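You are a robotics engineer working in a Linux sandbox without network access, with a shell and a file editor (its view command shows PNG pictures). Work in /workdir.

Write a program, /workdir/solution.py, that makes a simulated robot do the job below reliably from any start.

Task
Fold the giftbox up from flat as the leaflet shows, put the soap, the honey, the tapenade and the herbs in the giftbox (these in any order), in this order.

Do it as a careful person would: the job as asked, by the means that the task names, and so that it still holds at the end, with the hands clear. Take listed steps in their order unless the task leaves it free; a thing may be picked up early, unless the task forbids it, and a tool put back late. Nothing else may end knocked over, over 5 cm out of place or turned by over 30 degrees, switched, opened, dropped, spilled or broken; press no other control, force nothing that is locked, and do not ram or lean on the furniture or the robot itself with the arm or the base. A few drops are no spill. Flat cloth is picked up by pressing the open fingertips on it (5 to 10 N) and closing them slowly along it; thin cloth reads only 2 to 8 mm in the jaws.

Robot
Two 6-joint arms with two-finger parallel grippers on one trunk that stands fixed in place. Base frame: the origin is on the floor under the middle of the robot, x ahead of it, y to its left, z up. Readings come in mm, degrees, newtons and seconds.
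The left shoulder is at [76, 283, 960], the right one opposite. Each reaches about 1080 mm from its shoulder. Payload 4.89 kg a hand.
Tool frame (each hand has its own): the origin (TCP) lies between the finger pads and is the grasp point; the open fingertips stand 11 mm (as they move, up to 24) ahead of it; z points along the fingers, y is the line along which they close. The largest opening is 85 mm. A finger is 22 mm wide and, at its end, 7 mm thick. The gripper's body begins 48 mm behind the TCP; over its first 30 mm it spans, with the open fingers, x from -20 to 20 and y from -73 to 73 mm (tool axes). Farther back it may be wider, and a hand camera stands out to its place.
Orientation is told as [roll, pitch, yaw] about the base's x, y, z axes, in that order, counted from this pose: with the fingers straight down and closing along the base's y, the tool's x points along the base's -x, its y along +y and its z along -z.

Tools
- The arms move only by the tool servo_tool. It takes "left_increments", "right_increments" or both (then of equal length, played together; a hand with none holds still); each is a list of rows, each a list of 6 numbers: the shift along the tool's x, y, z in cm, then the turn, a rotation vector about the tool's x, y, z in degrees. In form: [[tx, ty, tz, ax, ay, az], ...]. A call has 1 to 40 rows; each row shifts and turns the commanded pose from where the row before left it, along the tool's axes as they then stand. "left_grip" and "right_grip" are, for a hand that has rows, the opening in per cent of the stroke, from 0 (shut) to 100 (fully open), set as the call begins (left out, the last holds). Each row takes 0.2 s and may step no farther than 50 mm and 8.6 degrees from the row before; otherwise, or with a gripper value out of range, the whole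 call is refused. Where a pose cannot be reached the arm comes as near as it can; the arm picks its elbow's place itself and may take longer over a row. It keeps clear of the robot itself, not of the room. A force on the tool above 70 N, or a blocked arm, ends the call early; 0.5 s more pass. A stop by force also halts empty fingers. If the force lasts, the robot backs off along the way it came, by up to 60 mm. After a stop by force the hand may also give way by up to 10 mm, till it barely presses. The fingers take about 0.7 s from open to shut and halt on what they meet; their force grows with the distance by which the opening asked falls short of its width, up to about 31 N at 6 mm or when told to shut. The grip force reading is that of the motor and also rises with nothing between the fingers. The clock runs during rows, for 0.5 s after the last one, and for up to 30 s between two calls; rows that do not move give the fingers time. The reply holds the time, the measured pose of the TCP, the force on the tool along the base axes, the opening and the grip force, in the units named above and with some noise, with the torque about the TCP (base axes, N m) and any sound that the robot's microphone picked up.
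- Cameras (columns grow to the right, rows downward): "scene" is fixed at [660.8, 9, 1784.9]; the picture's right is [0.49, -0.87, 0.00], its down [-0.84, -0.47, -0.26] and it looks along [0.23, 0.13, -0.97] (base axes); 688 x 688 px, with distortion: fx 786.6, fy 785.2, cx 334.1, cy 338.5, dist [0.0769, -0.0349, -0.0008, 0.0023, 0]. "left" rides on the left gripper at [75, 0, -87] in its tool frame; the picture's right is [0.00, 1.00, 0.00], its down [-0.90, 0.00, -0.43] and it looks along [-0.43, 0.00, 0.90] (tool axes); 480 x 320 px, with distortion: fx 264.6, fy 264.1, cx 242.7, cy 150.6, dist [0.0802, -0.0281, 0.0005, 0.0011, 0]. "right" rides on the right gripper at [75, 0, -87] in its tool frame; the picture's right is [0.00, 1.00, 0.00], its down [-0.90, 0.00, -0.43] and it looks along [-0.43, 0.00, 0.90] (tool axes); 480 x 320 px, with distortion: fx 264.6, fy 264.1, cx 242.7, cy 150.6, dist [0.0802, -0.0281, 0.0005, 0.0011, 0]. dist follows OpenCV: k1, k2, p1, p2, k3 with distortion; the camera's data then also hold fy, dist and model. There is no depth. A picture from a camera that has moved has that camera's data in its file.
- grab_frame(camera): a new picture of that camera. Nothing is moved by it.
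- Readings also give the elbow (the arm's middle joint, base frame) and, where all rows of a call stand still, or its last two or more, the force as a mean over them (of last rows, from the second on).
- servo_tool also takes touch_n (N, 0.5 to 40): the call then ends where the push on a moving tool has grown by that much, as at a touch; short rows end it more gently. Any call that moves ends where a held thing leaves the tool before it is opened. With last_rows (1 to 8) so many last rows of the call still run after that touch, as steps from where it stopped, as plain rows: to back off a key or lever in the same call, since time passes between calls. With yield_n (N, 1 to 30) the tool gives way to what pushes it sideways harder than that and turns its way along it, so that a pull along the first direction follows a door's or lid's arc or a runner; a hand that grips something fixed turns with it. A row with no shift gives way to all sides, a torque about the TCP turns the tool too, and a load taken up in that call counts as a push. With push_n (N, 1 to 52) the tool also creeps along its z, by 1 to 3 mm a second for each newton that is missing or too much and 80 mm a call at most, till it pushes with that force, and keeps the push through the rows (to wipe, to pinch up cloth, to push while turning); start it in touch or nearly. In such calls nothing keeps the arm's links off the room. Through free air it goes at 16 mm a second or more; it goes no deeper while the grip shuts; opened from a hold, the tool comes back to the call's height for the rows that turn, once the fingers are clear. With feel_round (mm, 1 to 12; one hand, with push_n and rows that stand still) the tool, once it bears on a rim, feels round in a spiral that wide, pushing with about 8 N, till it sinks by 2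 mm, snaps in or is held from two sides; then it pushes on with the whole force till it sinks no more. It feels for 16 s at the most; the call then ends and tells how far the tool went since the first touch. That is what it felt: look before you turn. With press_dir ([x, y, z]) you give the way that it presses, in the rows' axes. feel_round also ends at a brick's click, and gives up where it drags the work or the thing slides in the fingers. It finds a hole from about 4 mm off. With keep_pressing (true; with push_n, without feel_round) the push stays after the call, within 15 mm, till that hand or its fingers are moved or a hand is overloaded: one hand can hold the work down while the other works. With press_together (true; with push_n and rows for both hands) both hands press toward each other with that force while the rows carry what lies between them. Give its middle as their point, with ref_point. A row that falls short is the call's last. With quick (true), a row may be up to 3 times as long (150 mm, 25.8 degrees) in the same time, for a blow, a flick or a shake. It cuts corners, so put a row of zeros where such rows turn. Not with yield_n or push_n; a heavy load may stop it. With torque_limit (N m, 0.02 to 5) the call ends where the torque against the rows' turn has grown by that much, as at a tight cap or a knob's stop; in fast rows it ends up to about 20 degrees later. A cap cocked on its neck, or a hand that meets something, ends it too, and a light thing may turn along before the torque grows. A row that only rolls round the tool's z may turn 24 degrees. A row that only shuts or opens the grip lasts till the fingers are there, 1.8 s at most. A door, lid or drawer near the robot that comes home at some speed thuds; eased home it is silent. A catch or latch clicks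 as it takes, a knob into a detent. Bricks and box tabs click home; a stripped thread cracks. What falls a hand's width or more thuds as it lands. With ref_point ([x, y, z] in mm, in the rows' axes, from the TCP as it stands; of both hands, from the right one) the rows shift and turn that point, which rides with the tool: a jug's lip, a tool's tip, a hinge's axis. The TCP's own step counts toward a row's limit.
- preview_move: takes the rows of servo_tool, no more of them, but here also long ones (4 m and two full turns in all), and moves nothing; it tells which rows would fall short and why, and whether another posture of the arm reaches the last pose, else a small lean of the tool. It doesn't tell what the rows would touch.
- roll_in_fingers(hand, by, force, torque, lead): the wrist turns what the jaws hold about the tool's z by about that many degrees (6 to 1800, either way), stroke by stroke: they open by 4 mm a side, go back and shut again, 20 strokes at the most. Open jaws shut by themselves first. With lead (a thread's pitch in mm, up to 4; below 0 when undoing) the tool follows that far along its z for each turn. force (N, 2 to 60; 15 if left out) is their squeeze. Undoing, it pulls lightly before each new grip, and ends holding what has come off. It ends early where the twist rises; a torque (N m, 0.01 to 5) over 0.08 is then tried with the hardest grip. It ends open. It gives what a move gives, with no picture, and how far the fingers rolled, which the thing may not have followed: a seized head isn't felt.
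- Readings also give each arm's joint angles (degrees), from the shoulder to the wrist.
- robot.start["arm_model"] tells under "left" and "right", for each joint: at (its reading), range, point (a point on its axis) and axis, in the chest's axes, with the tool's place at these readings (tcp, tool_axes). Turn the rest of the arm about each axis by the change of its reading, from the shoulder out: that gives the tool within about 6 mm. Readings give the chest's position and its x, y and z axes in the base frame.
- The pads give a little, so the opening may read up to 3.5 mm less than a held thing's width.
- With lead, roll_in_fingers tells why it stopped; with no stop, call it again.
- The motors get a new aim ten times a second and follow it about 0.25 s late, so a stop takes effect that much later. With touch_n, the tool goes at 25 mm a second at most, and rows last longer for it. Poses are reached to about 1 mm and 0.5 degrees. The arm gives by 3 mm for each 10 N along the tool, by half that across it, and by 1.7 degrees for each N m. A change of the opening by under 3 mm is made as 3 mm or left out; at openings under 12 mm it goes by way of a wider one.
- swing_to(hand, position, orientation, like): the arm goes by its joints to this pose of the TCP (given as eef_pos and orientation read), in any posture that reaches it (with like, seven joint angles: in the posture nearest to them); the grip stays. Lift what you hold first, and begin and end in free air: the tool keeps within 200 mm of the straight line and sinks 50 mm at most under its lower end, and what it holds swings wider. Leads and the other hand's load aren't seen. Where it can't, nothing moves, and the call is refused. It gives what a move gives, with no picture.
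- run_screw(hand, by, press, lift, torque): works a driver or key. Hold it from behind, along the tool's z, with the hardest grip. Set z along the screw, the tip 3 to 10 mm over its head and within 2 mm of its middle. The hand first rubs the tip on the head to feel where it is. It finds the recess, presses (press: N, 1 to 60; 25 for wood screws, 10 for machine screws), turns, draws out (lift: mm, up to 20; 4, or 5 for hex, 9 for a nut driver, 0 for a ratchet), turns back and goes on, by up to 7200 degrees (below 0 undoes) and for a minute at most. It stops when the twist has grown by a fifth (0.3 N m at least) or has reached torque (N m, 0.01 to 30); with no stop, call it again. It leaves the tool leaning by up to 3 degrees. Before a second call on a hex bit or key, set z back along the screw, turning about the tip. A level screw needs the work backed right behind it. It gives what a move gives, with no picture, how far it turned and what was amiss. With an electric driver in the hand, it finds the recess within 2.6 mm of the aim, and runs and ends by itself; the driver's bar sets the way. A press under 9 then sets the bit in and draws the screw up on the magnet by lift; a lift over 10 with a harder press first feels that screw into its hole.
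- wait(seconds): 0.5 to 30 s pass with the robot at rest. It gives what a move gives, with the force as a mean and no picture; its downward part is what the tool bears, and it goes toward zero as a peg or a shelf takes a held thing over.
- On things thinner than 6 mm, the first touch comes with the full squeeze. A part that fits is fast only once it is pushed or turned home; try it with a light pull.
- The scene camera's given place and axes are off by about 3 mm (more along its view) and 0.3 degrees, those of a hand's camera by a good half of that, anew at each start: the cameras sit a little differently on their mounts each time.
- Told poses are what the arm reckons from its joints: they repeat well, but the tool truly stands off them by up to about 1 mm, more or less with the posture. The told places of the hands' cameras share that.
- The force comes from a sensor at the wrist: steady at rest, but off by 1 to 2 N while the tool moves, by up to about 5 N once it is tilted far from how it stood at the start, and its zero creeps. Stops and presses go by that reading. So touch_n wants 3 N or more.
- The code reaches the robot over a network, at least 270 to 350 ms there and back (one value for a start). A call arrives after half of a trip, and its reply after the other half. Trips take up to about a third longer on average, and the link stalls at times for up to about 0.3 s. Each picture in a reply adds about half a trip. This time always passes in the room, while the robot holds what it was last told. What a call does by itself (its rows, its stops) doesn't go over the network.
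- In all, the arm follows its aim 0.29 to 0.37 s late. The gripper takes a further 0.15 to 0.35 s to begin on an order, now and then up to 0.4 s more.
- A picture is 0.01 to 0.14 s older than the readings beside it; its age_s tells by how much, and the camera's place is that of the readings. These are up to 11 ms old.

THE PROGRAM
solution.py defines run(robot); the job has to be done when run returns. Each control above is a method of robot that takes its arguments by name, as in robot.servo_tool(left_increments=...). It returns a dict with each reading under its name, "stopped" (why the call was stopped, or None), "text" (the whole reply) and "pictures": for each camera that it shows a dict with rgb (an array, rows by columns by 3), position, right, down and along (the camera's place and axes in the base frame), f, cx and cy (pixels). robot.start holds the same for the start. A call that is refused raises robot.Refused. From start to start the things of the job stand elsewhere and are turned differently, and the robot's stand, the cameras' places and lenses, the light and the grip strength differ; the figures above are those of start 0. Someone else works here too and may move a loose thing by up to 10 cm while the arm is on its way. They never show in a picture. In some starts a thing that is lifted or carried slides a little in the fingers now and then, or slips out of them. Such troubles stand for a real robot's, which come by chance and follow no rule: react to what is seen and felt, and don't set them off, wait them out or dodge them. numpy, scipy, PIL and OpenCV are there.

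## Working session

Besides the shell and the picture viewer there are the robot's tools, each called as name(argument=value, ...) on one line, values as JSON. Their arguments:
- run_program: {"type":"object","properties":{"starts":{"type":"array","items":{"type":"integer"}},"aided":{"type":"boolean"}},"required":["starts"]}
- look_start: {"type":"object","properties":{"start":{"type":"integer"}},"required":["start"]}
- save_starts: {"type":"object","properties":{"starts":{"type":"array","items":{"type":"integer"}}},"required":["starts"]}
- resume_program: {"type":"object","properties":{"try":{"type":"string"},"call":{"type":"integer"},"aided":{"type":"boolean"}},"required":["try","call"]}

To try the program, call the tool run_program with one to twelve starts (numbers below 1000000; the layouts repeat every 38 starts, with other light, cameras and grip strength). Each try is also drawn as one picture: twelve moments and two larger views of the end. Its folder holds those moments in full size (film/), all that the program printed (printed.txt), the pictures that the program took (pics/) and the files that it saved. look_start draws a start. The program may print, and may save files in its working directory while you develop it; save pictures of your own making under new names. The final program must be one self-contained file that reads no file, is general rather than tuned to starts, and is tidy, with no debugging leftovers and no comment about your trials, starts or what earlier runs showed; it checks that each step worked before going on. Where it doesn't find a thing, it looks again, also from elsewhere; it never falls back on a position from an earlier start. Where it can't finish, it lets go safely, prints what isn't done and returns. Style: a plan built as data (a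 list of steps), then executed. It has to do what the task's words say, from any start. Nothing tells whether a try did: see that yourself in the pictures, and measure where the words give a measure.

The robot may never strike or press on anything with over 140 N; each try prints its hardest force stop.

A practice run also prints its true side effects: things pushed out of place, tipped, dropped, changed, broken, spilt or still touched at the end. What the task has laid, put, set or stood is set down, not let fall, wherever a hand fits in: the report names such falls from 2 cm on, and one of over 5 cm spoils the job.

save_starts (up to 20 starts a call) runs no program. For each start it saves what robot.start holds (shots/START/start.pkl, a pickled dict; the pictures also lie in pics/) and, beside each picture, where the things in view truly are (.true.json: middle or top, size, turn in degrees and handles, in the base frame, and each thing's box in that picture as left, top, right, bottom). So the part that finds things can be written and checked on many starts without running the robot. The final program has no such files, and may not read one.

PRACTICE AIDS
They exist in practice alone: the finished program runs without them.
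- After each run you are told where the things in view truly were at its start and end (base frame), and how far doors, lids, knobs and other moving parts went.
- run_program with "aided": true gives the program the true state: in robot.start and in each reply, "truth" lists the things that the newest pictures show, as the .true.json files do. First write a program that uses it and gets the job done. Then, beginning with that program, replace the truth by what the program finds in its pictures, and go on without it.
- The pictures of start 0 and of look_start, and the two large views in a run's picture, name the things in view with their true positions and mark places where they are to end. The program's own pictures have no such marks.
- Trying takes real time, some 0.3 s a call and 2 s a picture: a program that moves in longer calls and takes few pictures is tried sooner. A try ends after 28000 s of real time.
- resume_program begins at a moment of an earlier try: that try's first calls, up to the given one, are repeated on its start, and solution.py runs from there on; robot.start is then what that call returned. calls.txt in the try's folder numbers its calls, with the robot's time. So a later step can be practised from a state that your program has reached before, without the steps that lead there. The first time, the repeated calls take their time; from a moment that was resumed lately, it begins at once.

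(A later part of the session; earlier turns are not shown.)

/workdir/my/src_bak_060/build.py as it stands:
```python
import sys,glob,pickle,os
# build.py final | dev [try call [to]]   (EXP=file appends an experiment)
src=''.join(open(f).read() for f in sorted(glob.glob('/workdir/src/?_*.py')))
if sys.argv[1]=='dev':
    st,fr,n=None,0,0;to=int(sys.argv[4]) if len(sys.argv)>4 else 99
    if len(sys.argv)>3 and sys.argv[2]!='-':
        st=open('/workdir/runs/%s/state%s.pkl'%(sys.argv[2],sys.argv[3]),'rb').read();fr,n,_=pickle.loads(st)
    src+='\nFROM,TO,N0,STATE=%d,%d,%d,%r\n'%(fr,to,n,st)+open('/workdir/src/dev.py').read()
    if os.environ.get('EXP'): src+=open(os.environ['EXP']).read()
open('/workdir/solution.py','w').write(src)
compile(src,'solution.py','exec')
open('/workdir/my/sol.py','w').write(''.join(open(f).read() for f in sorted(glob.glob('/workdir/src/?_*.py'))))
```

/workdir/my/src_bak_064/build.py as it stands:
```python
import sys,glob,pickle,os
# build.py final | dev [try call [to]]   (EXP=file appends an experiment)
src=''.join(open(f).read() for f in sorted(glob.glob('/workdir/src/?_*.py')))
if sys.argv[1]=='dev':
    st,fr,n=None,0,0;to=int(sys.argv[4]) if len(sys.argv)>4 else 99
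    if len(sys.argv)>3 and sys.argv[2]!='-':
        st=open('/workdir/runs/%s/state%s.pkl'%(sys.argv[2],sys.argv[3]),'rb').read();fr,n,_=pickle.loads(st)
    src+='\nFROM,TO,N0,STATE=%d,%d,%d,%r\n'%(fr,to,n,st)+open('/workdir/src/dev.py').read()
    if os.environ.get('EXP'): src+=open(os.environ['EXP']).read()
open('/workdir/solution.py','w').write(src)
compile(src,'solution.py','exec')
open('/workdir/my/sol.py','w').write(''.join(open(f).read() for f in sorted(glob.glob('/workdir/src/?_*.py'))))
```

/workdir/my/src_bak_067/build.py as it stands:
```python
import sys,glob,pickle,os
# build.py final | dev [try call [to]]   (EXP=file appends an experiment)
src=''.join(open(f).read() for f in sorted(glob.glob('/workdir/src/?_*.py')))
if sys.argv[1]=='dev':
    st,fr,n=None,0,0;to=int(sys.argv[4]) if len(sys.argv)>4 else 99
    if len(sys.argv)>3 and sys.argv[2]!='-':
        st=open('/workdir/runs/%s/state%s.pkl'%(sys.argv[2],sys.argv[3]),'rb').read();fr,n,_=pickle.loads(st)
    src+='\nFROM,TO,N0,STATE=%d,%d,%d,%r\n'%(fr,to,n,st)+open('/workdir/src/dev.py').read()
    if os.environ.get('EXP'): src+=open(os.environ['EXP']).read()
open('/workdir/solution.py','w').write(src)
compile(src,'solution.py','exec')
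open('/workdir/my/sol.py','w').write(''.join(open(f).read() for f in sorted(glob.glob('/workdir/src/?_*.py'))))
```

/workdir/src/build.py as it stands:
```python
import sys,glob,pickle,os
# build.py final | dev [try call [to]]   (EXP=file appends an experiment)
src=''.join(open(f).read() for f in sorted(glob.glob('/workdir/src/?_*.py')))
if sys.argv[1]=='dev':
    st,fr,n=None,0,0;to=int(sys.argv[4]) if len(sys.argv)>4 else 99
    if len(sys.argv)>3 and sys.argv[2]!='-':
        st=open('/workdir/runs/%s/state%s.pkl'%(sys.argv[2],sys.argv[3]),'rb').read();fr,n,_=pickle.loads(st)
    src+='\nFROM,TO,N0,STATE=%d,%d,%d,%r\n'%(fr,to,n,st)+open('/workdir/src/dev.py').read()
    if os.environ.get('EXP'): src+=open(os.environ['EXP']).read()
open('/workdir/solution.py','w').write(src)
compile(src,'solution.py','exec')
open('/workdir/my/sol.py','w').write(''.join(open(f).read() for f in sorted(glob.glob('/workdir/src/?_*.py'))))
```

```bash
cd /workdir/src && python3 build.py final && wc -l /workdir/solution.py && cd ../my && python3 -W ignore i4.py; grep -n -i -E "dev|debug|trial|open\(|pickle|truth" /workdir/solution.py | head
```

```text
1407 /workdir/solution.py
unused def run
unused def __init__
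unused def __init__
unused def __init__
unused def __init__
undefined set()
1407 lines; longest 117
0.0 -2000.0 -2000.0 -2120.0
{'match': 0.0} 0.0 0.0 None
{'match': 0.0} 0.0
395:            trial = placed(box, Frame(centre, box["yaw"] + turn))
397:                                                  for face in card_faces(trial, picture.eye)])
404:                best, found = score, placed(box, Frame(place, trial["yaw"]))
472:    def support(trial):
473:        return np.sum(edge_evidence(pictures, trial) - 0.75)
604:            trials = [corrected(lie, step, sign * size * vec(*step.values())) for step in steps for sign in (1, -1)]
605:            scores = [match(trial) for trial in trials]
608:            best, lie = max(scores), trials[np.argmax(scores)]Exception ignored in: <_io.FileIO name='/workdir/shots/3/pics/000_scene.true.json' mode='rb' closefd=True>
Traceback (most recent call last):
  File "/workdir/my/util.py", line 5, in load
    for t in json.load(open(f'/workdir/shots/{s}/pics/000_{c}.true.json'))['things']: T[t['name']]=t
ResourceWarning: unclosed file <_io.TextIOWrapper name='/workdir/shots/3/pics/000_scene.true.json' mode='r' encoding='UTF-8'>
Exception ignored in: <_io.FileIO name='/workdir/shots/3/pics/000_left.true.json' mode='rb' closefd=True>
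Traceback (most recent call last):
  File "/workdir/my/util.py", line 5, in load
    for t in json.load(open(f'/workdir/shots/{s}/pics/000_{c}.true.json'))['things']: T[t['name']]=t
ResourceWarning: unclosed file <_io.TextIOWrapper name='/workdir/shots/3/pics/000_left.true.json' mode='r' encoding='UTF-8'>
Exception ignored in: <_io.FileIO name='/workdir/shots/3/pics/000_right.true.json' mode='rb' closefd=True>
Traceback (most recent call last):
  File "/workdir/my/util.py", line 5, in load
    for t in json.load(open(f'/workdir/shots/{s}/pics/000_{c}.true.json'))['things']: T[t['name']]=t
ResourceWarning: unclosed file <_io.TextIOWrapper name='/workdir/shots/3/pics/000_right.true.json' mode='r' encoding='UTF-8'>
Exception ignored in: <_io.FileIO name='/workdir/shots/3/start.pkl' mode='rb' closefd=True>
Traceback (most recent call last):
  File "/workdir/my/util.py", line 6, in load
    return pickle.load(open(f'/workdir/shots/{s}/start.pkl','rb')),T
ResourceWarning: unclosed file <_io.BufferedReader name='/workdir/shots/3/start.pkl'>
```

```bash
sed -n 1,480p /workdir/solution.py
```

```text
"""Fold the giftbox up from flat, then put the soap, the honey, the tapenade and the herbs in it.

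Lengths are in mm and angles in degrees. In the box's own frame, x runs across the box away from
the robot, y along it to the left, and z up from the table. The blank is folded at the table's
front edge, where a finger can get under the panels that overhang it.
"""
from copy import copy
from dataclasses import dataclass, replace
from itertools import chain, product

import cv2
import numpy as np
from scipy.optimize import least_squares
from scipy.spatial.transform import Rotation

LEFT, RIGHT = 1, -1
FAR, NEAR = 1, -1
HAND = {LEFT: "left", RIGHT: "right"}
X, Y, Z = np.eye(3)
UPRIGHT = np.eye(3)
FINGERS_DOWN = np.diag([-1.0, 1.0, -1.0])
SHUT_TIP = 23.8                      # the shut fingertips stand this far ahead of the TCP
WIDE_OPEN = 85.0
HAND_CAMERA = np.array([75.0, 0.0, -87.0])
WOOD = np.log(np.float32([205, 140, 100]))   # about how the table top looks


class Trouble(Exception):
    """A step did not go as planned."""


# ---------------------------------------------------------------- geometry

def vec(*values):
    return np.array(values, float)


def cos(angle):
    return np.cos(np.radians(angle))


def sin(angle):
    return np.sin(np.radians(angle))


def rot(axis, angle):
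    return Rotation.from_rotvec(axis * np.radians(angle)).as_matrix()


def tip_at(opening):
    """The middle between the fingertips, in the tool's frame."""
    return vec(0, 0, np.interp(opening, [20, 40, 60, 85], [SHUT_TIP, 22.4, 18.8, 11.9]))


class Frame:
    """A place on the table and a turn about the vertical."""

    def __init__(self, origin, yaw):
        self.origin, self.yaw, self.axes = vec(*origin), yaw, rot(Z, yaw)

    def point(self, local):
        return self.origin + np.asarray(local, float) @ self.axes.T

    def local(self, point):
        return (point - self.origin) @ self.axes

    def pose(self, local, lean=UPRIGHT, tip=(0, 0, SHUT_TIP)):
        """The TCP pose that brings the tool's point `tip` to `local`, with the hand so leant."""
        axes = self.axes @ lean @ FINGERS_DOWN
        return self.point(local) - axes @ vec(*tip), axes

    def toward(self, other, share):
        return Frame(self.origin + share * (other.origin - self.origin),
                     self.yaw + share * (other.yaw - self.yaw))

    def grid(self, xs, ys):
        x, y = np.meshgrid(xs, ys)
        return self.point(np.stack([x, y, np.zeros_like(x)], -1))


# ---------------------------------------------------------------- the arms

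class Arms:
    """Moves one hand at a time through absolute poses, and keeps the latest readings."""

    def __init__(self, robot):
        self.robot = robot
        self.readings = dict(robot.start)
        self.aim = {side: self.pose(side) for side in HAND}
        self.mounts = {}             # how far each camera sits off its told place
        self.woods = {}              # the table's colour in each camera
        self.grips = dict.fromkeys(HAND, WIDE_OPEN)   # the openings last asked for
        self.clicks = 0              # heard since last reset

    def pose(self, side):
        turn = Rotation.from_euler("xyz", self.readings[HAND[side] + "_orientation"], degrees=True)
        return vec(*self.readings[HAND[side] + "_eef_pos"]), turn.as_matrix() @ FINGERS_DOWN

    def force(self, side):
        return vec(*self.readings[HAND[side] + "_force"])

    def opening(self, side):
        return self.readings[HAND[side] + "_grip_width"]

    def look(self, camera):
        picture = Picture(self.robot.grab_frame(camera=camera)["pictures"][camera], self.woods.get(camera, WOOD))
        return picture.remounted(self.mounts.get(camera, np.zeros(6)))

    def move(self, side, poses, grip=None, step=45.0, rest=0, touch=None):
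        """Go through the poses. Tells how it ended: "there", "touch" or "slip"."""
        path = [self.aim[side]]
        for place, axes in poses:
            start, start_axes = path[-1]
            turn = Rotation.from_matrix(start_axes.T @ axes).as_rotvec()
            rows = max(np.linalg.norm(place - start) / step, np.degrees(np.linalg.norm(turn)) / 8, 1)
            for share in np.linspace(0, 1, int(np.ceil(rows)) + 1)[1:]:
                path.append((start + share * (place - start),
                             start_axes @ Rotation.from_rotvec(share * turn).as_matrix()))
        path += path[-1:] * rest
        for first in range(0, len(path) - 1, 40):
            end = self._play(side, path[first:first + 41], grip, touch)
            if end != "there":
                return end
        return "there"

    def shift(self, side, by, **how):
        place, axes = self.aim[side]
        return self.move(side, [(place + by, axes)], **how)

    def grip(self, side, opening):
        return self.move(side, [self.aim[side]], grip=opening, rest=5)

    def _play(self, side, path, grip, touch):
        rows = [[*(axes.T @ (to - at) / 10).tolist(),
                 *Rotation.from_matrix(axes.T @ to_axes).as_rotvec(degrees=True).tolist()]
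                for (at, axes), (to, to_axes) in zip(path, path[1:])]
        order = {HAND[side] + "_increments": rows}
        if grip is not None:
            self.grips[side] = grip
            order[HAND[side] + "_grip"] = float(np.clip(100 * grip / WIDE_OPEN, 0, 100))
        if touch:
            order["touch_n"] = touch
        reply = self.robot.servo_tool(**order)
        self.readings.update(reply)
        self.clicks += sum(line.count("click") for line in reply["text"].splitlines() if line.startswith("heard"))
        if reply["stopped"]:
            return self._stopped(side, path, reply["stopped"])
        return self._arrived(side, *path[-1], in_reach="out of reach" not in reply["text"])

    def _arrived(self, side, place, axes, in_reach):
        """A hand that bears on nothing shows where the robot truly aims it."""
        self.aim[side] = self.pose(side)
        miss, force = self.pose(side)[0] - place, np.linalg.norm(self.force(side))
        if np.linalg.norm(miss) > 15 + 0.7 * force:
            raise Trouble(f"the {HAND[side]} hand fell short of its aim")
        if in_reach:
            self.aim[side] = place + (0.7 if force < 2.5 else 0) * miss, axes
        return "there"

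    def _stopped(self, side, path, why):
        """Any stop but a touch relaxes both arms, so the other hand has to press anew."""
        if "row's line" in why:
            self.aim[side] = nearest_on(path, self.pose(side)[0])
            return "touch"
        pressing, self.aim = self.aim[-side], {each: self.pose(each) for each in HAND}
        if "left the tool" not in why:
            raise Trouble(why)
        if np.linalg.norm(pressing[0] - self.aim[-side][0]) > 2:
            self.move(-side, [pressing], rest=1)
        return "slip"


def nearest_on(path, place):
    """The pose on a path that lies nearest to a place."""
    poses = []
    for (start, _), (end, axes) in zip(path, path[1:]):
        way = end - start
        poses.append((start + way * np.clip((place - start) @ way / max(way @ way, 1e-9), 0, 1), axes))
    return min(poses, key=lambda pose: np.linalg.norm(pose[0] - place))


def view_pose(frame, distance, tilt, roll):
    """The pose from which a hand's camera sees the frame's origin clear of the fingers."""
    sight = vec(-sin(13), 0, cos(13))
    return frame.pose((0, 0, 0), rot(Y, -tilt) @ rot(Z, roll), HAND_CAMERA + distance * sight)


# ---------------------------------------------------------------- pictures

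class Picture:
    """A camera's picture with its geometry. Colours are logarithms, counted from the table's wood."""

    def __init__(self, data, wood=WOOD):
        self.log = np.log(cv2.GaussianBlur(np.asarray(data["rgb"], np.float32), (0, 0), 0.6) + 10) - wood
        self.red = self.log[..., 0] - self.log[..., 1]
        self.yellow = self.log[..., 1] - self.log[..., 2]
        self.card = self.yellow - self.red
        self.eye = vec(*data["position"])
        self.axes = np.array([data["right"], data["down"], data["along"]], float)
        self.focal = vec(data["f"], data.get("fy", data["f"]))
        self.centre = vec(data["cx"], data["cy"])
        self.dist = vec(*data.get("dist", [0] * 5))

    def remounted(self, error):
        """The same picture, with the camera shifted and turned along its own axes."""
        other = copy(self)
        other.eye = self.eye + error[:3] @ self.axes
        other.axes = Rotation.from_rotvec(error[3:], degrees=True).as_matrix() @ self.axes
        return other

    def project(self, points):
        seen = (points - self.eye) @ self.axes.T
        depth = np.maximum(seen[..., 2], 1.0)
        x, y = seen[..., 0] / depth, seen[..., 1] / depth
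        k1, k2, p1, p2, k3 = self.dist
        r = np.minimum(x * x + y * y, 2.0)
        gain = 1 + r * (k1 + r * (k2 + r * k3))
        bent = np.stack([x * gain + 2 * p1 * x * y + p2 * (r + 2 * x * x),
                         y * gain + 2 * p2 * x * y + p1 * (r + 2 * y * y)], -1)
        return self.centre + self.focal * np.clip(bent, -5, 5)

    def cast(self, points, height):
        """Where the lines of sight through the points meet a level plane."""
        return self.eye + (points - self.eye) * (height - self.eye[2]) / (points[..., 2:] - self.eye[2])


def sample(image, pixels):
    """The image's values at a table of pixels; NaN outside it."""
    if not pixels.size:
        return np.zeros(pixels.shape[:2])
    pixels = pixels.astype(np.float32)
    return cv2.remap(image, pixels[..., 0], pixels[..., 1], cv2.INTER_LINEAR,
                     borderMode=cv2.BORDER_CONSTANT, borderValue=(np.nan,) * 4)


def table_colour(pictures, frame):
    """The colour of the table top beside and behind a place."""
    spots = np.vstack([frame.grid(np.linspace(0, 130, 14), [-240, -220, 220, 240]),
                       frame.grid(np.linspace(125, 170, 14), np.arange(-150, 151, 50))])
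    return np.nanmedian([sample(picture.log, picture.project(spots)) for picture in pictures], (0, 1, 2))


def find_table_edge(picture, near, reach, step):
    """The straight step from the dark floor to the light table top, as a frame on it, or None."""
    light = picture.log @ np.float32([1, 1, -1])
    xs, ys = np.arange(-reach, reach, step), np.arange(-330, 331, 6.0)
    best, edge = 0.08, None
    for turn in np.arange(-4, 4.01, 0.1) * step:
        frame = Frame(near.origin, near.yaw + turn)
        top = sample(light, picture.project(frame.grid(xs, ys)))
        rise = np.minimum(top[:, 6:-2] - top[:, 2:-6], top[:, 8:] - top[:, :-8])
        score = np.nansum(0.4 * np.tanh(rise / 0.4), 0) / np.maximum(np.isfinite(rise).sum(0), 50)
        if score.max() > best:
            best, edge = score.max(), Frame(frame.point((xs[score.argmax() + 4], 0, 0)), frame.yaw)
    return edge


# ---------------------------------------------------------------- the giftbox and how it is seen

CARD = 1.6                           # thickness
HALF_WIDTH, HALF_LENGTH = 61.0, 90.8  # from the middle of the base to its creases
EAR_CREASE = 88.5
WALL_HEIGHT = 44.0
WALL_TOP = 4.8
LONG_WALLS = [("wall", NEAR), ("wall", FAR)]
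CREASES = (LONG_WALLS
           + [("ear", face, end) for face in (NEAR, FAR) for end in HAND]
           + [(part, end) for end in HAND for part in ("outer", "top", "inner")])
LEANING = 76.0                       # a long wall that nothing holds springs back to this angle
LOOSE = {"x": 8.0, "y": 8.0, "yaw": 3.0}    # how far the box may lie off its known place
RAISED, LOCKED = (41, 1, 1), (90, 86, 94)   # angles of an end's outer, top and inner creases


def outline_of(*corners):
    """Points every few mm along a polygon."""
    corners = np.array(corners, float)
    return np.vstack([np.linspace(a, b, max(int(np.linalg.norm(b - a) / 4), 1), endpoint=False)
                      for a, b in zip(corners, np.roll(corners, -1, 0))])


def strip(half_width, start, end):
    return outline_of((-half_width, start), (half_width, start), (half_width, end), (-half_width, end))


BASE_PANEL = strip(HALF_WIDTH, -HALF_LENGTH, HALF_LENGTH)
WALL_PANEL = strip(EAR_CREASE, 0, WALL_HEIGHT)
EAR_PANEL = outline_of((0, 2), (0, 42.5), (32.5, 40.5), (57.8, 26.5), (57.8, 6), (53.5, 2))
END_PANELS = (("outer", WALL_HEIGHT, strip(62, 0, WALL_HEIGHT)),
              ("top", WALL_TOP, strip(60, 0, WALL_TOP)),
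              ("inner", WALL_HEIGHT, outline_of((-59, 0), (59, 0), (56, 44), (-56, 44))))


def frame_of(box):
    """A box is a dict of its place ("x", "y", "z", "yaw") and of the angles of its CREASES."""
    return Frame((box["x"], box["y"], box["z"]), box["yaw"])


def placed(box, frame):
    return {**box, **dict(zip("xyz", frame.origin)), "yaw": frame.yaw}


def turned_round(box):
    """The same box, told from its other side."""
    mirrored = {name: box[(name[0], *(-sign for sign in name[1:]))] for name in CREASES}
    return {**box, **mirrored, "yaw": box["yaw"] % 360 - 180}


def is_locked(box, end):
    return box["outer", end] == LOCKED[0]


def wall_gap(box, points):
    """How far the points lie outside the folded box's walls; below 0 inside."""
    return np.max(np.abs(frame_of(box).local(points)[..., :2]) - (HALF_WIDTH, EAR_CREASE), -1)


def wall_axes(box, face):
    """Up a long wall, and square to it into the box."""
    angle = box["wall", face]
    return vec(face * cos(angle), 0, sin(angle)), vec(-face * sin(angle), 0, cos(angle))


def card_faces(box, eye):
    """The outlines of those faces of the box's panels that are turned to the eye."""
    middle = Z * CARD / 2
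    panels = [(middle, X, Y, BASE_PANEL)]
    for face in (NEAR, FAR):
        up, inward = wall_axes(box, face)
        crease = middle + face * HALF_WIDTH * X
        panels.append((crease, Y, up, WALL_PANEL))
        for end in HAND:
            angle = box["ear", face, end]
            panels.append((crease + end * EAR_CREASE * Y, cos(angle) * end * Y + sin(angle) * inward,
                           up, EAR_PANEL))
    for end in HAND:
        crease, angle = middle + end * HALF_LENGTH * Y, 0
        for part, length, shape in END_PANELS:
            angle += box[part, end]
            along = vec(0, end * cos(angle), sin(angle))
            panels.append((crease, X, along, shape))
            crease = crease + length * along
    frame, faces = frame_of(box), []
    for origin, u, v, shape in panels:
        normal = np.cross(u, v)
        skin = origin + normal * np.sign(normal @ (frame.local(eye) - origin)) * CARD / 2
        faces.append(frame.point(skin + shape[:, :1] * u + shape[:, 1:] * v))
    return faces


def filled(size, polygons):
    mask = np.zeros(size, np.float32)
    for polygon in polygons:
        cv2.fillPoly(mask, [np.round(polygon * 8).astype(np.int32)], 1.0, shift=3)
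    return mask


def silhouette(picture, box):
    """Which outline points lie on the box's silhouette, with their pixels and outward normals."""
    polygons = [picture.project(face) for face in card_faces(box, picture.eye)]
    normals = []
    for polygon in polygons:
        normal = (np.roll(polygon, -1, 0) - np.roll(polygon, 1, 0))[:, ::-1] * (1, -1)
        normal *= np.sign(np.sum(normal * (polygon - polygon.mean(0))))
        normals.append(normal / (np.linalg.norm(normal, axis=1, keepdims=True) + 1e-9))
    pixels, normals = np.vstack(polygons), np.vstack(normals)
    cover = across(filled(picture.card.shape, polygons), pixels, normals, vec(-3, 2, 5))
    index = np.flatnonzero((cover[:, 0] > 0.9) & (cover[:, 1] < 0.3) & (cover[:, 2] < 0.1))
    return index, pixels[index], normals[index]


def across(image, pixels, normals, offsets):
    return sample(image, pixels[:, None] + offsets[:, None] * normals[:, None])


def edge_evidence(pictures, box):
    """For each point of the silhouette, from 0 to 1: whether yellow card ends there."""
    evidence = [[0.0]]
    for picture in pictures:
        _, pixels, normals = silhouette(picture, box)
        inside, outside = across(picture.card, pixels, normals, vec(-3, 3)).T
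        evidence.append(np.clip(np.nan_to_num(inside - outside) / 0.3, 0, 1))
    return np.concatenate(evidence)


def search_box(picture, box, radius, turns, heights, cell):
    """The place near the given one at which the box's silhouette covers the yellow card best."""
    half = int(235 / cell)
    steps = np.arange(-half - int(radius / cell), half + int(radius / cell) + 1) * cell
    card = np.clip(picture.card - np.percentile(picture.card, 45), 0, 0.7).astype(np.float32)
    best, found = -np.inf, box
    for height in heights:
        centre = picture.cast(frame_of(box).origin, height)
        top = np.nan_to_num(sample(card, picture.project(Frame(centre, 0).grid(steps, steps))))
        for turn in turns:
            trial = placed(box, Frame(centre, box["yaw"] + turn))
            inside = filled((2 * half + 1,) * 2, [(picture.cast(face, height) - centre)[:, :2] / cell + half
                                                  for face in card_faces(trial, picture.eye)])
            band = np.ones((2 * round(18 / cell) + 1,) * 2, np.uint8)
            ring, rim = cv2.dilate(inside, band) - inside, inside - 0.7 * cv2.erode(inside, band)
            match = cv2.matchTemplate(top, rim / rim.sum() - ring / ring.sum(), cv2.TM_CCORR)
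            _, score, _, (column, row) = cv2.minMaxLoc(match)
            if score > best:
                place = centre + vec(steps[column + half], steps[row + half], 0)
                best, found = score, placed(box, Frame(place, trial["yaw"]))
    return found


def edge_marks(picture, box, reach):
    """Where the card truly ends, within `reach` pixels of each point of the silhouette."""
    offsets = np.arange(-reach - 1.5, reach + 4.6, 0.25)
    index, pixels, normals = silhouette(picture, box)
    profile = across(picture.card, pixels, normals, offsets)
    drop = np.nan_to_num(profile[:, :-24] - np.maximum(profile[:, 12:-12], profile[:, 24:]))
    at = drop.argmax(1)
    clear = (drop.max(1) > 0.12) & (at > 0) & (at < drop.shape[1] - 1)
    return index[clear], (pixels + offsets[at + 6, None] * normals)[clear], normals[clear]


def fit_edges(model, spread):
    """The corrections, each about as large as its spread, that lay a model on the card's edges.

    The model turns corrections into pictures and a box.
    """
    def misses(values, marks):
        pictures, box = model(values)
        parts = [values / spread]
        for picture, (index, targets, normals) in zip(pictures, marks):
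            pixels = picture.project(np.vstack(card_faces(box, picture.eye))[index])
            parts.append(np.sum((pixels - targets) * normals, 1) / 3)
        return np.concatenate(parts)

    values = np.zeros(len(spread))
    for reach in (9, 5, 3):
        pictures, box = model(values)
        marks = [edge_marks(picture, box, reach) for picture in pictures]
        values = least_squares(misses, values, x_scale=spread, loss="cauchy", f_scale=reach / 7,
                               max_nfev=8, args=(marks,)).x
    return values


def corrected(box, names, values):
    return {**box, **{name: box[name] + value for name, value in zip(names, values)}}


def fit_box(pictures, box, free):
    """Refine the box. `free` tells which of its values may be off, and how far."""
    return corrected(box, free, fit_edges(lambda values: (pictures, corrected(box, free, values)),
                                          vec(*free.values())))


def fit_mount(pictures, box):
    """How a camera sits off its told place, from pictures of the box taken from all round."""
    def model(values):
        return ([picture.remounted(values[:6]) for picture in pictures],
                corrected(box, ("x", "y", "yaw"), values[6:]))

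    return fit_edges(model, vec(1.5, 1.5, 2.5, 0.2, 0.2, 0.2, 8, 8, 3))[:6]


def settle(pictures, box):
    """Refine the box's place, and the angles of those creases that spring back."""
    springy = [("outer", end) for end in HAND if not is_locked(box, end)]
    if len(springy) == 2:
        springy += LONG_WALLS
        box = {**box, **{wall: min(box[wall], LEANING) for wall in LONG_WALLS}}
    return fit_box(pictures, fit_box(pictures, box, LOOSE),
                   {**LOOSE, **{name: 3.0 for name in springy if box[name] > 10}})


def likeliest(pictures, box, changes):
    """The box, as it is or with one of the changes, that the pictures bear out best."""
    def support(trial):
        return np.sum(edge_evidence(pictures, trial) - 0.75)

    best = settle(pictures, box)
    for start in (box, best) if changes else ():
        changed = max(({**start, **change} for change in changes), key=support)
        best = max(best, settle(pictures, changed), key=support)
    return best
```

```bash
sed -n 480,960p /workdir/solution.py
```

```text
# ---------------------------------------------------------------- the goods and how they are seen

TRAY_FLOOR = 8.0
RING = np.array([(cos(angle), sin(angle)) for angle in range(0, 360, 15)])
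BAR = vec((-1, -1), (1, -1), (1, 1), (-1, 1)) * (40 / 65, 1)
COLOURED = (1, 0, 0)                 # such a band of a good has its colour all round,
LABELLED = (0, 1, 0)                 # such a one only part way round,
STARK = (0, 0, 1)                    # such a one is black and white,
PLAIN = (0, 0, 0)                    # and such a one may look like the ground
SLIDES = ({"x": 1}, {"y": 1})


@dataclass(frozen=True, eq=False)
class Good:
    name: str
    width: float                     # between the fingers
    height: float
    section: np.ndarray              # its outline from above, in half widths
    bands: tuple                     # from the foot up: bottom, top and kind
    colour: object                   # from a picture's red and yellow: 1 on its colour, 0 elsewhere
    spot: tuple                      # its place in the box


SOAP = Good("soap", 65, 26, BAR, ((0, 26, COLOURED),),
            lambda red, yellow: -1.1 - 4.5 * yellow, (26, 26))
HONEY = Good("honey", 44, 46, RING, ((0, 6, COLOURED), (6, 26, LABELLED), (26, 46, COLOURED)),
             lambda red, yellow: np.minimum(5 * (yellow - red) - 0.75, 10 * red + 4.2), (26, -44))
TAPENADE = Good("tapenade", 44, 46, RING, ((0, 38, STARK), (38, 46, COLOURED)),
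                lambda red, yellow: 3 * red - 0.75, (-27, -44))
HERBS = Good("herbs", 39, 50, RING, ((0, 4, PLAIN), (4, 38, LABELLED), (38, 50, COLOURED)),
             lambda red, yellow: np.minimum(-1.75 - 6 * red, 5 * yellow + 1.1), (-27, 36))
GOODS = (SOAP, HONEY, TAPENADE, HERBS)


def colour_map(picture, good):
    return np.clip(good.colour(picture.red, picture.yellow), 0, 2).astype(np.float32)


def mouth_of(box):
    """A grid of points over the folded box's opening."""
    return frame_of(box).grid(np.arange(-54, 55, 2.0), np.arange(-78, 79, 2.0)) + WALL_HEIGHT * Z


def cover_of(picture, faces):
    cover = filled(picture.red.shape, [picture.project(face) for face in faces])
    return cv2.dilate(cover, np.ones((7, 7), np.uint8))


def card_map(picture, box, inside):
    """1 where the picture shows the box's card. The honey has its colour, but stands out lighter inside it."""
    card = cover_of(picture, card_faces(box, picture.eye)) * (colour_map(picture, HONEY) > 0)
    if inside:
        mouth = picture.project(mouth_of(box))
        shade = picture.card - picture.log @ np.float32([2, 0, 1])
        light = shade < min(1.6, np.median(np.nan_to_num(sample(shade, mouth), nan=3.0)) - 1.0)
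        card *= 1 - light * filled(card.shape, [mouth[[0, 0, -1, -1], [0, -1, -1, 0]]])
    return card


def hiding_map(picture, box, place):
    """1 where the box would hide a thing that stands at the place."""
    def parts_them(face):
        normal = np.cross(face[1] - face[0], face[-1] - face[0])
        return normal @ (picture.eye - face[0]) * (normal @ (place - face[0])) < 0

    return cover_of(picture, filter(parts_them, card_faces(box, picture.eye)))


def solids(good, lie):
    """The corners of a good's bands. Its lie is a dict of "x", "y", "z" (what it rests on), "yaw", "tip", "spin"."""
    outline = np.c_[good.section * good.width / 2, np.full(len(good.section), -good.height / 2)]
    axes = rot(Z, lie["yaw"]) @ rot(Y, lie["tip"]) @ rot(Z, lie["spin"])
    corners = np.array([np.vstack([outline + bottom * Z, outline + top * Z]) @ axes.T
                        for bottom, top, _ in good.bands])
    return corners + vec(lie["x"], lie["y"], lie["z"] - corners[..., 2].min())


def matcher(pictures, good, near, box):
    """A function that tells, from 0 to 1, how well a lie near the given one explains the colours.

    The box may hide a part of the good. Blur makes a coloured patch look larger or smaller;
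    the lie's "swell" allows for that.
    """
    windows = []
    for picture in pictures:
        middle = frame_of(near).point(good.height / 2 * Z)
        pitch = 1.2 * picture.focal[0] / np.linalg.norm(middle - picture.eye)
        corner = picture.project(middle) - 48 * pitch
        pixels = corner + pitch * np.stack(np.meshgrid(np.arange(96), np.arange(96)), -1)
        card = np.nan_to_num(sample(card_map(picture, box, wall_gap(box, middle) < 0), pixels))
        colour = np.nan_to_num(sample(colour_map(picture, good), pixels)) * (card == 0)
        ground = min(1.5 * np.median(colour), 1.0)
        dull = np.nan_to_num(np.clip(1.5 - 4 * np.abs(sample(picture.log, pixels)[..., 1]), 0, 1))
        unsure = 1 if good is HONEY else np.nan_to_num(sample(hiding_map(picture, box, middle), pixels))
        windows.append((picture, corner, pitch, np.clip(colour - ground, 0, 1), dull, card, unsure))

    def match(lie):
        shared = total = 0.0
        bands = list(zip(solids(good, lie), good.bands))
        for picture, corner, pitch, seen, dull, card, unsure in windows:
            drawn = np.zeros((192, 192, 3), np.float32)
            for corners, band in sorted(bands, key=lambda each: -np.linalg.norm(each[0].mean(0) - picture.eye)):
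                pixels = picture.project(corners + lie["swell"] * (corners - corners.mean(0)))
                hull = cv2.convexHull(np.int32(16 * (pixels - corner) / pitch + 4.5))
                cv2.fillConvexPoly(drawn, hull, band[2], shift=3)
            drawn, label, stark = cv2.split(cv2.resize(drawn, seen.shape, interpolation=cv2.INTER_AREA))
            total += np.sum((drawn + label + stark) * card * (0.75 - 0.5 * unsure))
            drawn, label, stark = (part * (1 - card) for part in (drawn, label, stark))
            drawn += label * np.sum(label * seen) / (label.sum() + 1)
            shared += 2 * np.sum(drawn * seen)
            total += np.sum(drawn ** 2 + seen ** 2) + 0.3 * max(np.sum(stark * (dull - 0.25)), 0)
        sunk = max(box["z"] - 2 - lie["z"], 0)
        return shared / (total + 1) - lie["swell"] ** 2 - 0.02 * sunk

    return match


def climb(match, lie, steps):
    """The best lie near the given one, by steps that halve."""
    best = match(lie)
    for size in (16, 8, 4, 2, 1, 0.5):
        for _ in range(8):
            trials = [corrected(lie, step, sign * size * vec(*step.values())) for step in steps for sign in (1, -1)]
            scores = [match(trial) for trial in trials]
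            if max(scores) <= best:
                break
            best, lie = max(scores), trials[np.argmax(scores)]
    return {**lie, "match": best}


def fit_good(pictures, good, near, box):
    """The good's lie. It is taken for fallen over only where that explains the pictures clearly better."""
    match = matcher(pictures, good, near, box)
    steps = list(SLIDES)
    if len(pictures) > 1:
        sight = frame_of(near).origin - np.mean([picture.eye for picture in pictures], 0)
        steps += [dict(zip("xyz", sight / sight[2])), {"swell": 0.01}]
    turning = [*steps, {"yaw": 2}]
    if good.section is RING:
        fits = [climb(match, {**near, "yaw": 0, "tip": 0, "spin": 0}, steps)]
        falls = product(range(-180, 180, 60), [0])
    else:
        fits = [climb(match, {**near, "yaw": near["yaw"] + turn, "tip": 0, "spin": 0}, turning) for turn in (0, 90)]
        falls = product((-60, 0, 60), (0, 90))
    if len(pictures) > 2 or max(fit["match"] for fit in fits) < 0.93:
        fallen = [climb(match, {**near, "yaw": yaw, "tip": 90, "spin": spin}, turning) for yaw, spin in falls]
        best = max(fallen, key=lambda fit: fit["match"])
        beyond_lid = Frame(frame_of(best).point(good.bands[-1][0] * X), best["yaw"] + 180)
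        fits += [best, climb(match, placed(best, beyond_lid), turning)]
    return max(fits, key=lambda fit: fit["match"] - 0.03 * bool(fit["tip"]))


def search_good(picture, good, bench, box, inside=False):
    """The best lie for the good on the table or inside the box, as far as this picture shows it."""
    def possible(place):
        gap = wall_gap(box, place)
        return gap < 0 if inside else gap > 10 and bench.local(place)[0] < 415

    places = bench.grid(np.arange(-30, 480, 4.0), np.arange(-500, 500, 4.0)) + TRAY_FLOOR * Z
    colour = colour_map(picture, good) * (1 - card_map(picture, box, inside))
    top = np.nan_to_num(sample(colour, picture.project(places + 0.8 * good.height * Z)))
    blobs = cv2.GaussianBlur(top, (0, 0), 3) - cv2.GaussianBlur(top, (0, 0), 10)
    peaks = (blobs > 0.08) & (blobs == cv2.dilate(blobs, np.ones((21, 21), np.uint8)))
    leads = [place for place in places[peaks][np.argsort(-blobs[peaks])] if possible(place)]
    fits = [fit_good([picture], good, placed({"swell": 0.0}, Frame(place, 0)), box) for place in leads[:4]]
    return max((fit for fit in fits if possible(frame_of(fit).origin)),
               key=lambda fit: fit["match"], default={"match": 0.0})


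def shows_inside(picture, good, box):
    """From 0 to 1, how clearly a picture from above shows the good in the box."""
    pixels = picture.project(mouth_of(box))
    not_card = picture.card - picture.log[..., 2] < 1.1
    seen = np.nan_to_num(sample(np.minimum(colour_map(picture, good), not_card), pixels))
    return cv2.blur(seen, (11, 11), borderType=cv2.BORDER_CONSTANT).max()


# ---------------------------------------------------------------- the job's state and common moves

WORK_AREA = vec(780, 0, 760)         # the middle of the space that is searched for the blank
WORK_INSET = 34.0                    # while it is folded, the box's middle lies this far behind the table's edge
WORK_Y = 50.0                        # and this far to the left
PRESS = vec(-0.15, 0, -1)            # aimed this way, the springy arm pushes straight down


class Job:
    """The robot and what it knows so far."""

    def __init__(self, robot):
        self.arms = Arms(robot)
        self.box = None
        self.bench = None            # where the box is folded
        self.hold = None             # the good that a hand holds
        self.lifted = set()          # the goods that a hand has held
        self.placed = set()          # and those that it has set down in the box

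    @property
    def frame(self):
        return frame_of(self.box)


def expect(condition, complaint):
    if not condition:
        raise Trouble(complaint)


def nearer_hand(thing):
    return LEFT if thing["y"] > 0 else RIGHT


def park(job, *sides):
    """Take the hands up and out to their own sides, one after the other."""
    for side in sides:
        place, axes = job.arms.aim[side]
        rest = vec(580, WORK_Y + side * 350, 1000)
        if np.linalg.norm(place - rest) > 10:
            stretch = max(place[0] - 870, 0) / 4      # a far-stretched arm draws back as it rises
            risen = vec(place[0] - stretch, place[1], max(place[2], 910))
            job.arms.move(side, [(risen, axes), (rest, FINGERS_DOWN)])


def view(job, side, frame, distance, tilt, roll=0):
    job.arms.move(side, [view_pose(frame, distance, tilt, roll)], grip=WIDE_OPEN, rest=1)
    return job.arms.look(HAND[side])


def overviews(job):
    """Pictures of the whole work area, from one place after another."""
    park(job, RIGHT, LEFT)
    yield job.arms.look("scene")
    for side in HAND:
        for tilt in (0, 20):
            job.arms.move(side, [(vec(700, WORK_Y + side * 90, 1130), rot(Y, -tilt) @ FINGERS_DOWN)],
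                          grip=WIDE_OPEN, rest=1)
            picture = job.arms.look(HAND[side])
            park(job, side)
            yield picture


def spot_box(pictures, box, heights):
    """Search the pictures for the box, until one shows it clearly."""
    for picture in pictures:
        found = search_box(picture, box, 400, np.arange(-90, 90, 6), heights, 6)
        near = heights if len(heights) == 1 else found["z"] + np.arange(-30, 31, 10)
        found = search_box(picture, found, 20, np.arange(-6, 7, 2), near, 3)
        found = fit_box([picture], found, LOOSE)
        if edge_evidence([picture], found).mean() > 0.75:
            return found
    raise Trouble("the giftbox is not to be seen")


def survey(job, side, changes=()):
    """Look at the box and update it. The changes list other states that some creases may be in."""
    for _ in range(3):
        place, box = job.frame.origin, job.box
        lean = np.clip((place[0] - 690) / 6, 0, 22)
        pictures = [view(job, side, Frame(place + side * aside * Y, 0), 370, lean + tilt)
                    for aside, tilt in ((-75, 14), (75, -6))]
        if edge_evidence(pictures, box).mean() < 0.7:
            box = search_box(pictures[1], box, 120, np.arange(-36, 37, 2), [box["z"]], 3)
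        if not job.bench:
            box = fit_box(pictures, box, {**LOOSE, "z": 10.0})
        box = likeliest(pictures, box, changes)
        seen = edge_evidence(pictures, box).mean() > 0.7
        job.box = box if seen else spot_box(overviews(job), job.box, [job.box["z"]])
        if seen and np.linalg.norm(job.frame.origin - place) < 30:
            return
    raise Trouble("the giftbox is not to be seen clearly")


def press(job, side, depth, push):
    """Feel down by up to `depth`, then press on by `push`. Tells the TCP's height at the touch."""
    expect(job.arms.shift(side, -depth * Z, step=2, touch=4) == "touch", "the finger met nothing")
    height = job.arms.pose(side)[0][2]
    job.arms.shift(side, push * PRESS, rest=2)
    return height


def feel_to(job, side, *poses):
    expect(job.arms.move(side, poses, step=5, touch=6) == "there", "something is in the way")


def check_pinned(job, side, springy=()):
    """See with the free hand that the pinned box lies about as thought, and how its springy creases stand."""
    frame = job.frame
    picture = view(job, side, Frame(frame.point((0, side * 140, 0)), frame.yaw), 330, -13)
    box = fit_box([picture], fit_box([picture], job.box, LOOSE), {**LOOSE, **dict.fromkeys(springy, 6.0)})
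    off = off_by(frame_of(box), frame)
    expect(edge_evidence([picture], box).mean() > 0.55 and off < 22, "the giftbox has moved")
    job.box = box if off > 9 else placed(box, frame)


def pin(job, side, spot, lean, tip):
    """Press the base on the table with one hand."""
    frame, spot = job.frame, vec(*spot, 0)
    park(job, -side)
    job.arms.move(side, [frame.pose(spot + height * Z, lean, tip) for height in (130, 60)], grip=0)
    feel_to(job, side, frame.pose(spot + 7 * Z, lean, tip))
    press(job, side, 12, 9)
    check_pinned(job, -side)


def pin_for_end(job, end):
    pin(job, -end, (0, -end * 30), rot(X, end * 35) @ rot(Z, -end * 90), (-11, 0, SHUT_TIP))


def against(frame, point, normal, lean, gap=CARD / 2):
    """The shut fingertips touch the plane through the point, from the side of its normal."""
    corners = vec(*[(x, y, 0) for x in (-11, 11) for y in (-7, 7)]) @ (lean @ FINGERS_DOWN).T
    return frame.pose(point + (gap + (corners @ normal).max()) * normal, lean)


def off_by(frame, goal, reach=160):
    """How far those parts of the box that lie within reach of its middle are from where they should be."""
    return np.linalg.norm((frame.origin - goal.origin)[:2]) + reach * abs(sin(frame.yaw - goal.yaw))


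def drag_flat(job, goal):
    """Drag the flat blank with two fingertips. It turns only while it slides, hence the detour."""
    start, side, tip = job.frame, nearer_hand(job.box), tip_at(80)
    park(job, -side)
    job.arms.move(side, [start.pose(height * Z, tip=tip) for height in (110, 40)], grip=80)
    feel_to(job, side, start.pose(10 * Z, tip=tip))
    height = press(job, side, 20, 4) - tip[2] - CARD
    start = Frame((*start.origin[:2], job.arms.aim[side][0][2] - tip[2]), start.yaw)
    end = Frame((*goal.origin[:2], start.origin[2]), goal.yaw)
    way = end.origin - start.origin
    detour = np.clip(4 * abs(end.yaw - start.yaw) - np.linalg.norm(way) / 2, 0, 70) * side * Y
    job.arms.move(side, [Frame(start.origin + 1.05 * share * way + sin(180 * share) * detour,
                               start.yaw + 1.15 * share * (end.yaw - start.yaw)).pose(0 * Z, tip=tip)
                         for share in np.linspace(0.1, 1, 10)], rest=1)
    job.arms.shift(side, 120 * Z)
    job.box = {**placed(job.box, goal), "z": height}
    survey(job, side)


def lead_by_wall(job, face, goal):
    """Take a standing long wall in the fingers and lead the box over the table."""
    start, lean, wall = job.frame, rot(Z, 90), vec(face * HALF_WIDTH, 0, 15.5)
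    end = Frame((*goal.origin[:2], start.origin[2]), goal.yaw)
    park(job, LEFT)
    job.arms.move(RIGHT, [start.pose(wall + vec(4 * face, 0, height), lean) for height in (110, 42)], grip=44)
    feel_to(job, RIGHT, start.pose(wall, lean))
    job.arms.grip(RIGHT, 0)
    held = 0.8 < job.arms.opening(RIGHT) < 5
    if held:
        swerve = -abs(end.yaw - start.yaw) / 7 * X   # keeps the turning flaps off the trays
        way = [(start.toward(end, share).pose(wall, lean), share) for share in np.linspace(0, 1, 25)]
        job.arms.move(RIGHT, [(place + sin(180 * share) * swerve, axes) for (place, axes), share in way], rest=2)
    place, axes = job.arms.pose(RIGHT)
    job.arms.grip(RIGHT, 44)
    job.arms.shift(RIGHT, 110 * Z)
    expect(held, "the fingers missed the wall")
    yaw = np.degrees(np.arctan2(-axes[1, 1], -axes[0, 1]))
    job.box = placed(job.box, Frame((*(place - rot(Z, yaw) @ wall)[:2], start.origin[2]), yaw))
    if abs(yaw) > 90:
        job.box = turned_round(job.box)
    survey(job, RIGHT)


def slide(job, goal, tolerance):
    """Bring the box to a place on the table."""
    for _ in range(6):
        if off_by(job.frame, goal) < tolerance:
            return
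        standing = [face for face in (NEAR, FAR) if job.box["wall", face] > 60]
        if standing:
            lead_by_wall(job, standing[0], goal)
        else:
            drag_flat(job, goal)
    expect(off_by(job.frame, goal) < 1.5 * tolerance, "the giftbox does not slide to its place")


# ---------------------------------------------------------------- folding

def end_state(end, angles):
    return {(part, end): angle for part, angle in zip(("outer", "top", "inner"), angles)}


def open_states(end, *bends):
    """The ways in which an end flap may stand open, when it is bent by so much at the wall's top."""
    return [end_state(end, (outer, min(bend, 45), max(bend - 45, 0))) for bend in bends for outer in range(0, 61, 4)]


def find_blank(job):
    first = Picture(job.arms.robot.start["pictures"]["scene"])
    flat = placed(dict.fromkeys(CREASES, 0.0), Frame(WORK_AREA, 0))
    job.box = spot_box(chain([first], overviews(job)), flat, WORK_AREA[2] + vec(-40, 0, 40))
    side = nearer_hand(job.box)
    park(job, -side)
    survey(job, side)


def find_bench(job):
    """Find the table's front edge, first roughly and then finely, with one hand's camera or the other's."""
    for side, aside in ((LEFT, 0), (RIGHT, 100), (LEFT, 100)):
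        park(job, -side)
        edge = Frame((min(job.box["x"], WORK_AREA[0]) - 135, WORK_Y, job.box["z"]), 0)
        for distance, reach, step in ((360, 110, 2), (300, 25, 0.7)):
            if edge:
                picture = view(job, side, Frame(edge.point(side * aside * Y), edge.yaw), distance, -13)
                edge = find_table_edge(picture, edge, reach, step)
        if edge:
            job.bench = Frame(edge.point(WORK_INSET * X), edge.yaw)
            return
    raise Trouble("the table's edge is not to be seen")


def slide_to_edge(job):
    slide(job, job.bench, 22)


def calibrate(job, side):
    """Learn how a hand's camera sits on its mount and sees colours, with the flat blank as the target."""
    park(job, -side)
    place = job.frame.origin
    pictures = [view(job, side, Frame(place, turn), distance, tilt)
                for turn, distance, tilt in ((85, 360, -5), (0, 260, 0), (-85, 360, -5), (0, 370, 10))]
    mount = fit_mount(pictures, job.box)
    pictures = [picture.remounted(mount) for picture in pictures]
    box = fit_box(pictures, job.box, LOOSE)
    expect(min(edge_evidence([picture], box).mean() for picture in pictures) > 0.6, "the views disagree")
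    job.box, job.arms.mounts[HAND[side]] = box, mount
    job.arms.woods[HAND[side]] = WOOD + table_colour(pictures, job.frame)


def fold_near_wall(job):
    """Scoop the overhanging long wall up and bend it well over, so that it springs back upright."""
    slide(job, job.bench, 28)
    pin(job, LEFT, (20, 20), rot(X, -40), (0, 7, SHUT_TIP))
    frame, lean, tip = job.frame, rot(Y, -35) @ rot(Z, 90), (0, -7, SHUT_TIP)

    def at(angle):
        up = vec(-cos(angle), 0, sin(angle))
        if angle < 55:
            return frame.pose(vec(8 - HALF_WIDTH, 0, -11.5) + WALL_HEIGHT * up, lean, tip)
        return against(frame, vec(-HALF_WIDTH, 0, CARD / 2) + 29 * up, vec(-sin(angle), 0, -cos(angle)), lean)

    job.arms.move(RIGHT, [frame.pose(spot, lean, tip) for spot in ((-130, 0, 80), (-120, 0, -22))], grip=0)
    job.arms.move(RIGHT, [frame.pose((-97, 0, -22), lean, tip), *map(at, np.linspace(0, 150, 13))],
                  step=15, rest=3)
    job.arms.move(RIGHT, [*map(at, np.linspace(150, 55, 6)), frame.pose((-110, 0, 40), lean, tip)], step=20)
    job.arms.shift(RIGHT, 100 * Z)
    job.box["wall", NEAR] = LEANING
    park(job, LEFT)
    survey(job, RIGHT, [{("wall", NEAR): angle} for angle in range(0, 101, 5)])
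    expect(job.box["wall", NEAR] > 65, "the long wall did not stay up")


def turn_round(job):
    """Spin the box by half a turn, so that the other long wall overhangs the table."""
    if job.box["wall", FAR] < 60:
        lead_by_wall(job, NEAR, Frame(job.bench.origin, job.bench.yaw - 180))
    expect(job.box["wall", FAR] > 60, "the giftbox did not turn")


def fold_ears(job, end):
    """Swing both ears of one end in, far enough that they spring back square."""
    pin_for_end(job, end)
    frame = job.frame

    def at(face, angle, gap=CARD / 2, lift=0.0):
        up, inward = wall_axes(job.box, face)
        point = (vec(face * HALF_WIDTH, end * EAR_CREASE, 0) + 22 * up
                 + 36 * (cos(angle) * end * Y + sin(angle) * inward))
        normal = (sin(angle) * end * Y - cos(angle) * inward) * (1, 1, 0)
        return against(frame, vec(*point[:2], 16 + lift), normal / np.linalg.norm(normal), UPRIGHT, gap)

    for face in (FAR, NEAR):
        if job.box["ear", face, end] < 70:
            job.arms.move(end, [at(face, 0, 16, 70), at(face, 0, 16)], grip=0)
            job.arms.move(end, [at(face, angle) for angle in np.linspace(0, 156, 13)], rest=2)
            job.arms.move(end, [*(at(face, angle) for angle in np.linspace(156, 70, 7)), at(face, 70, 3, 70)])
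            job.box["ear", face, end] = 87.0
    park(job, end)
    job.arms.shift(-end, 130 * Z)
    survey(job, -end, [{("ear", face, end): 0 for face in faces} for faces in ([FAR], [NEAR], [FAR, NEAR])])
    expect(min(job.box["ear", face, end] for face in (FAR, NEAR)) > 70, "an ear still sticks out")
```

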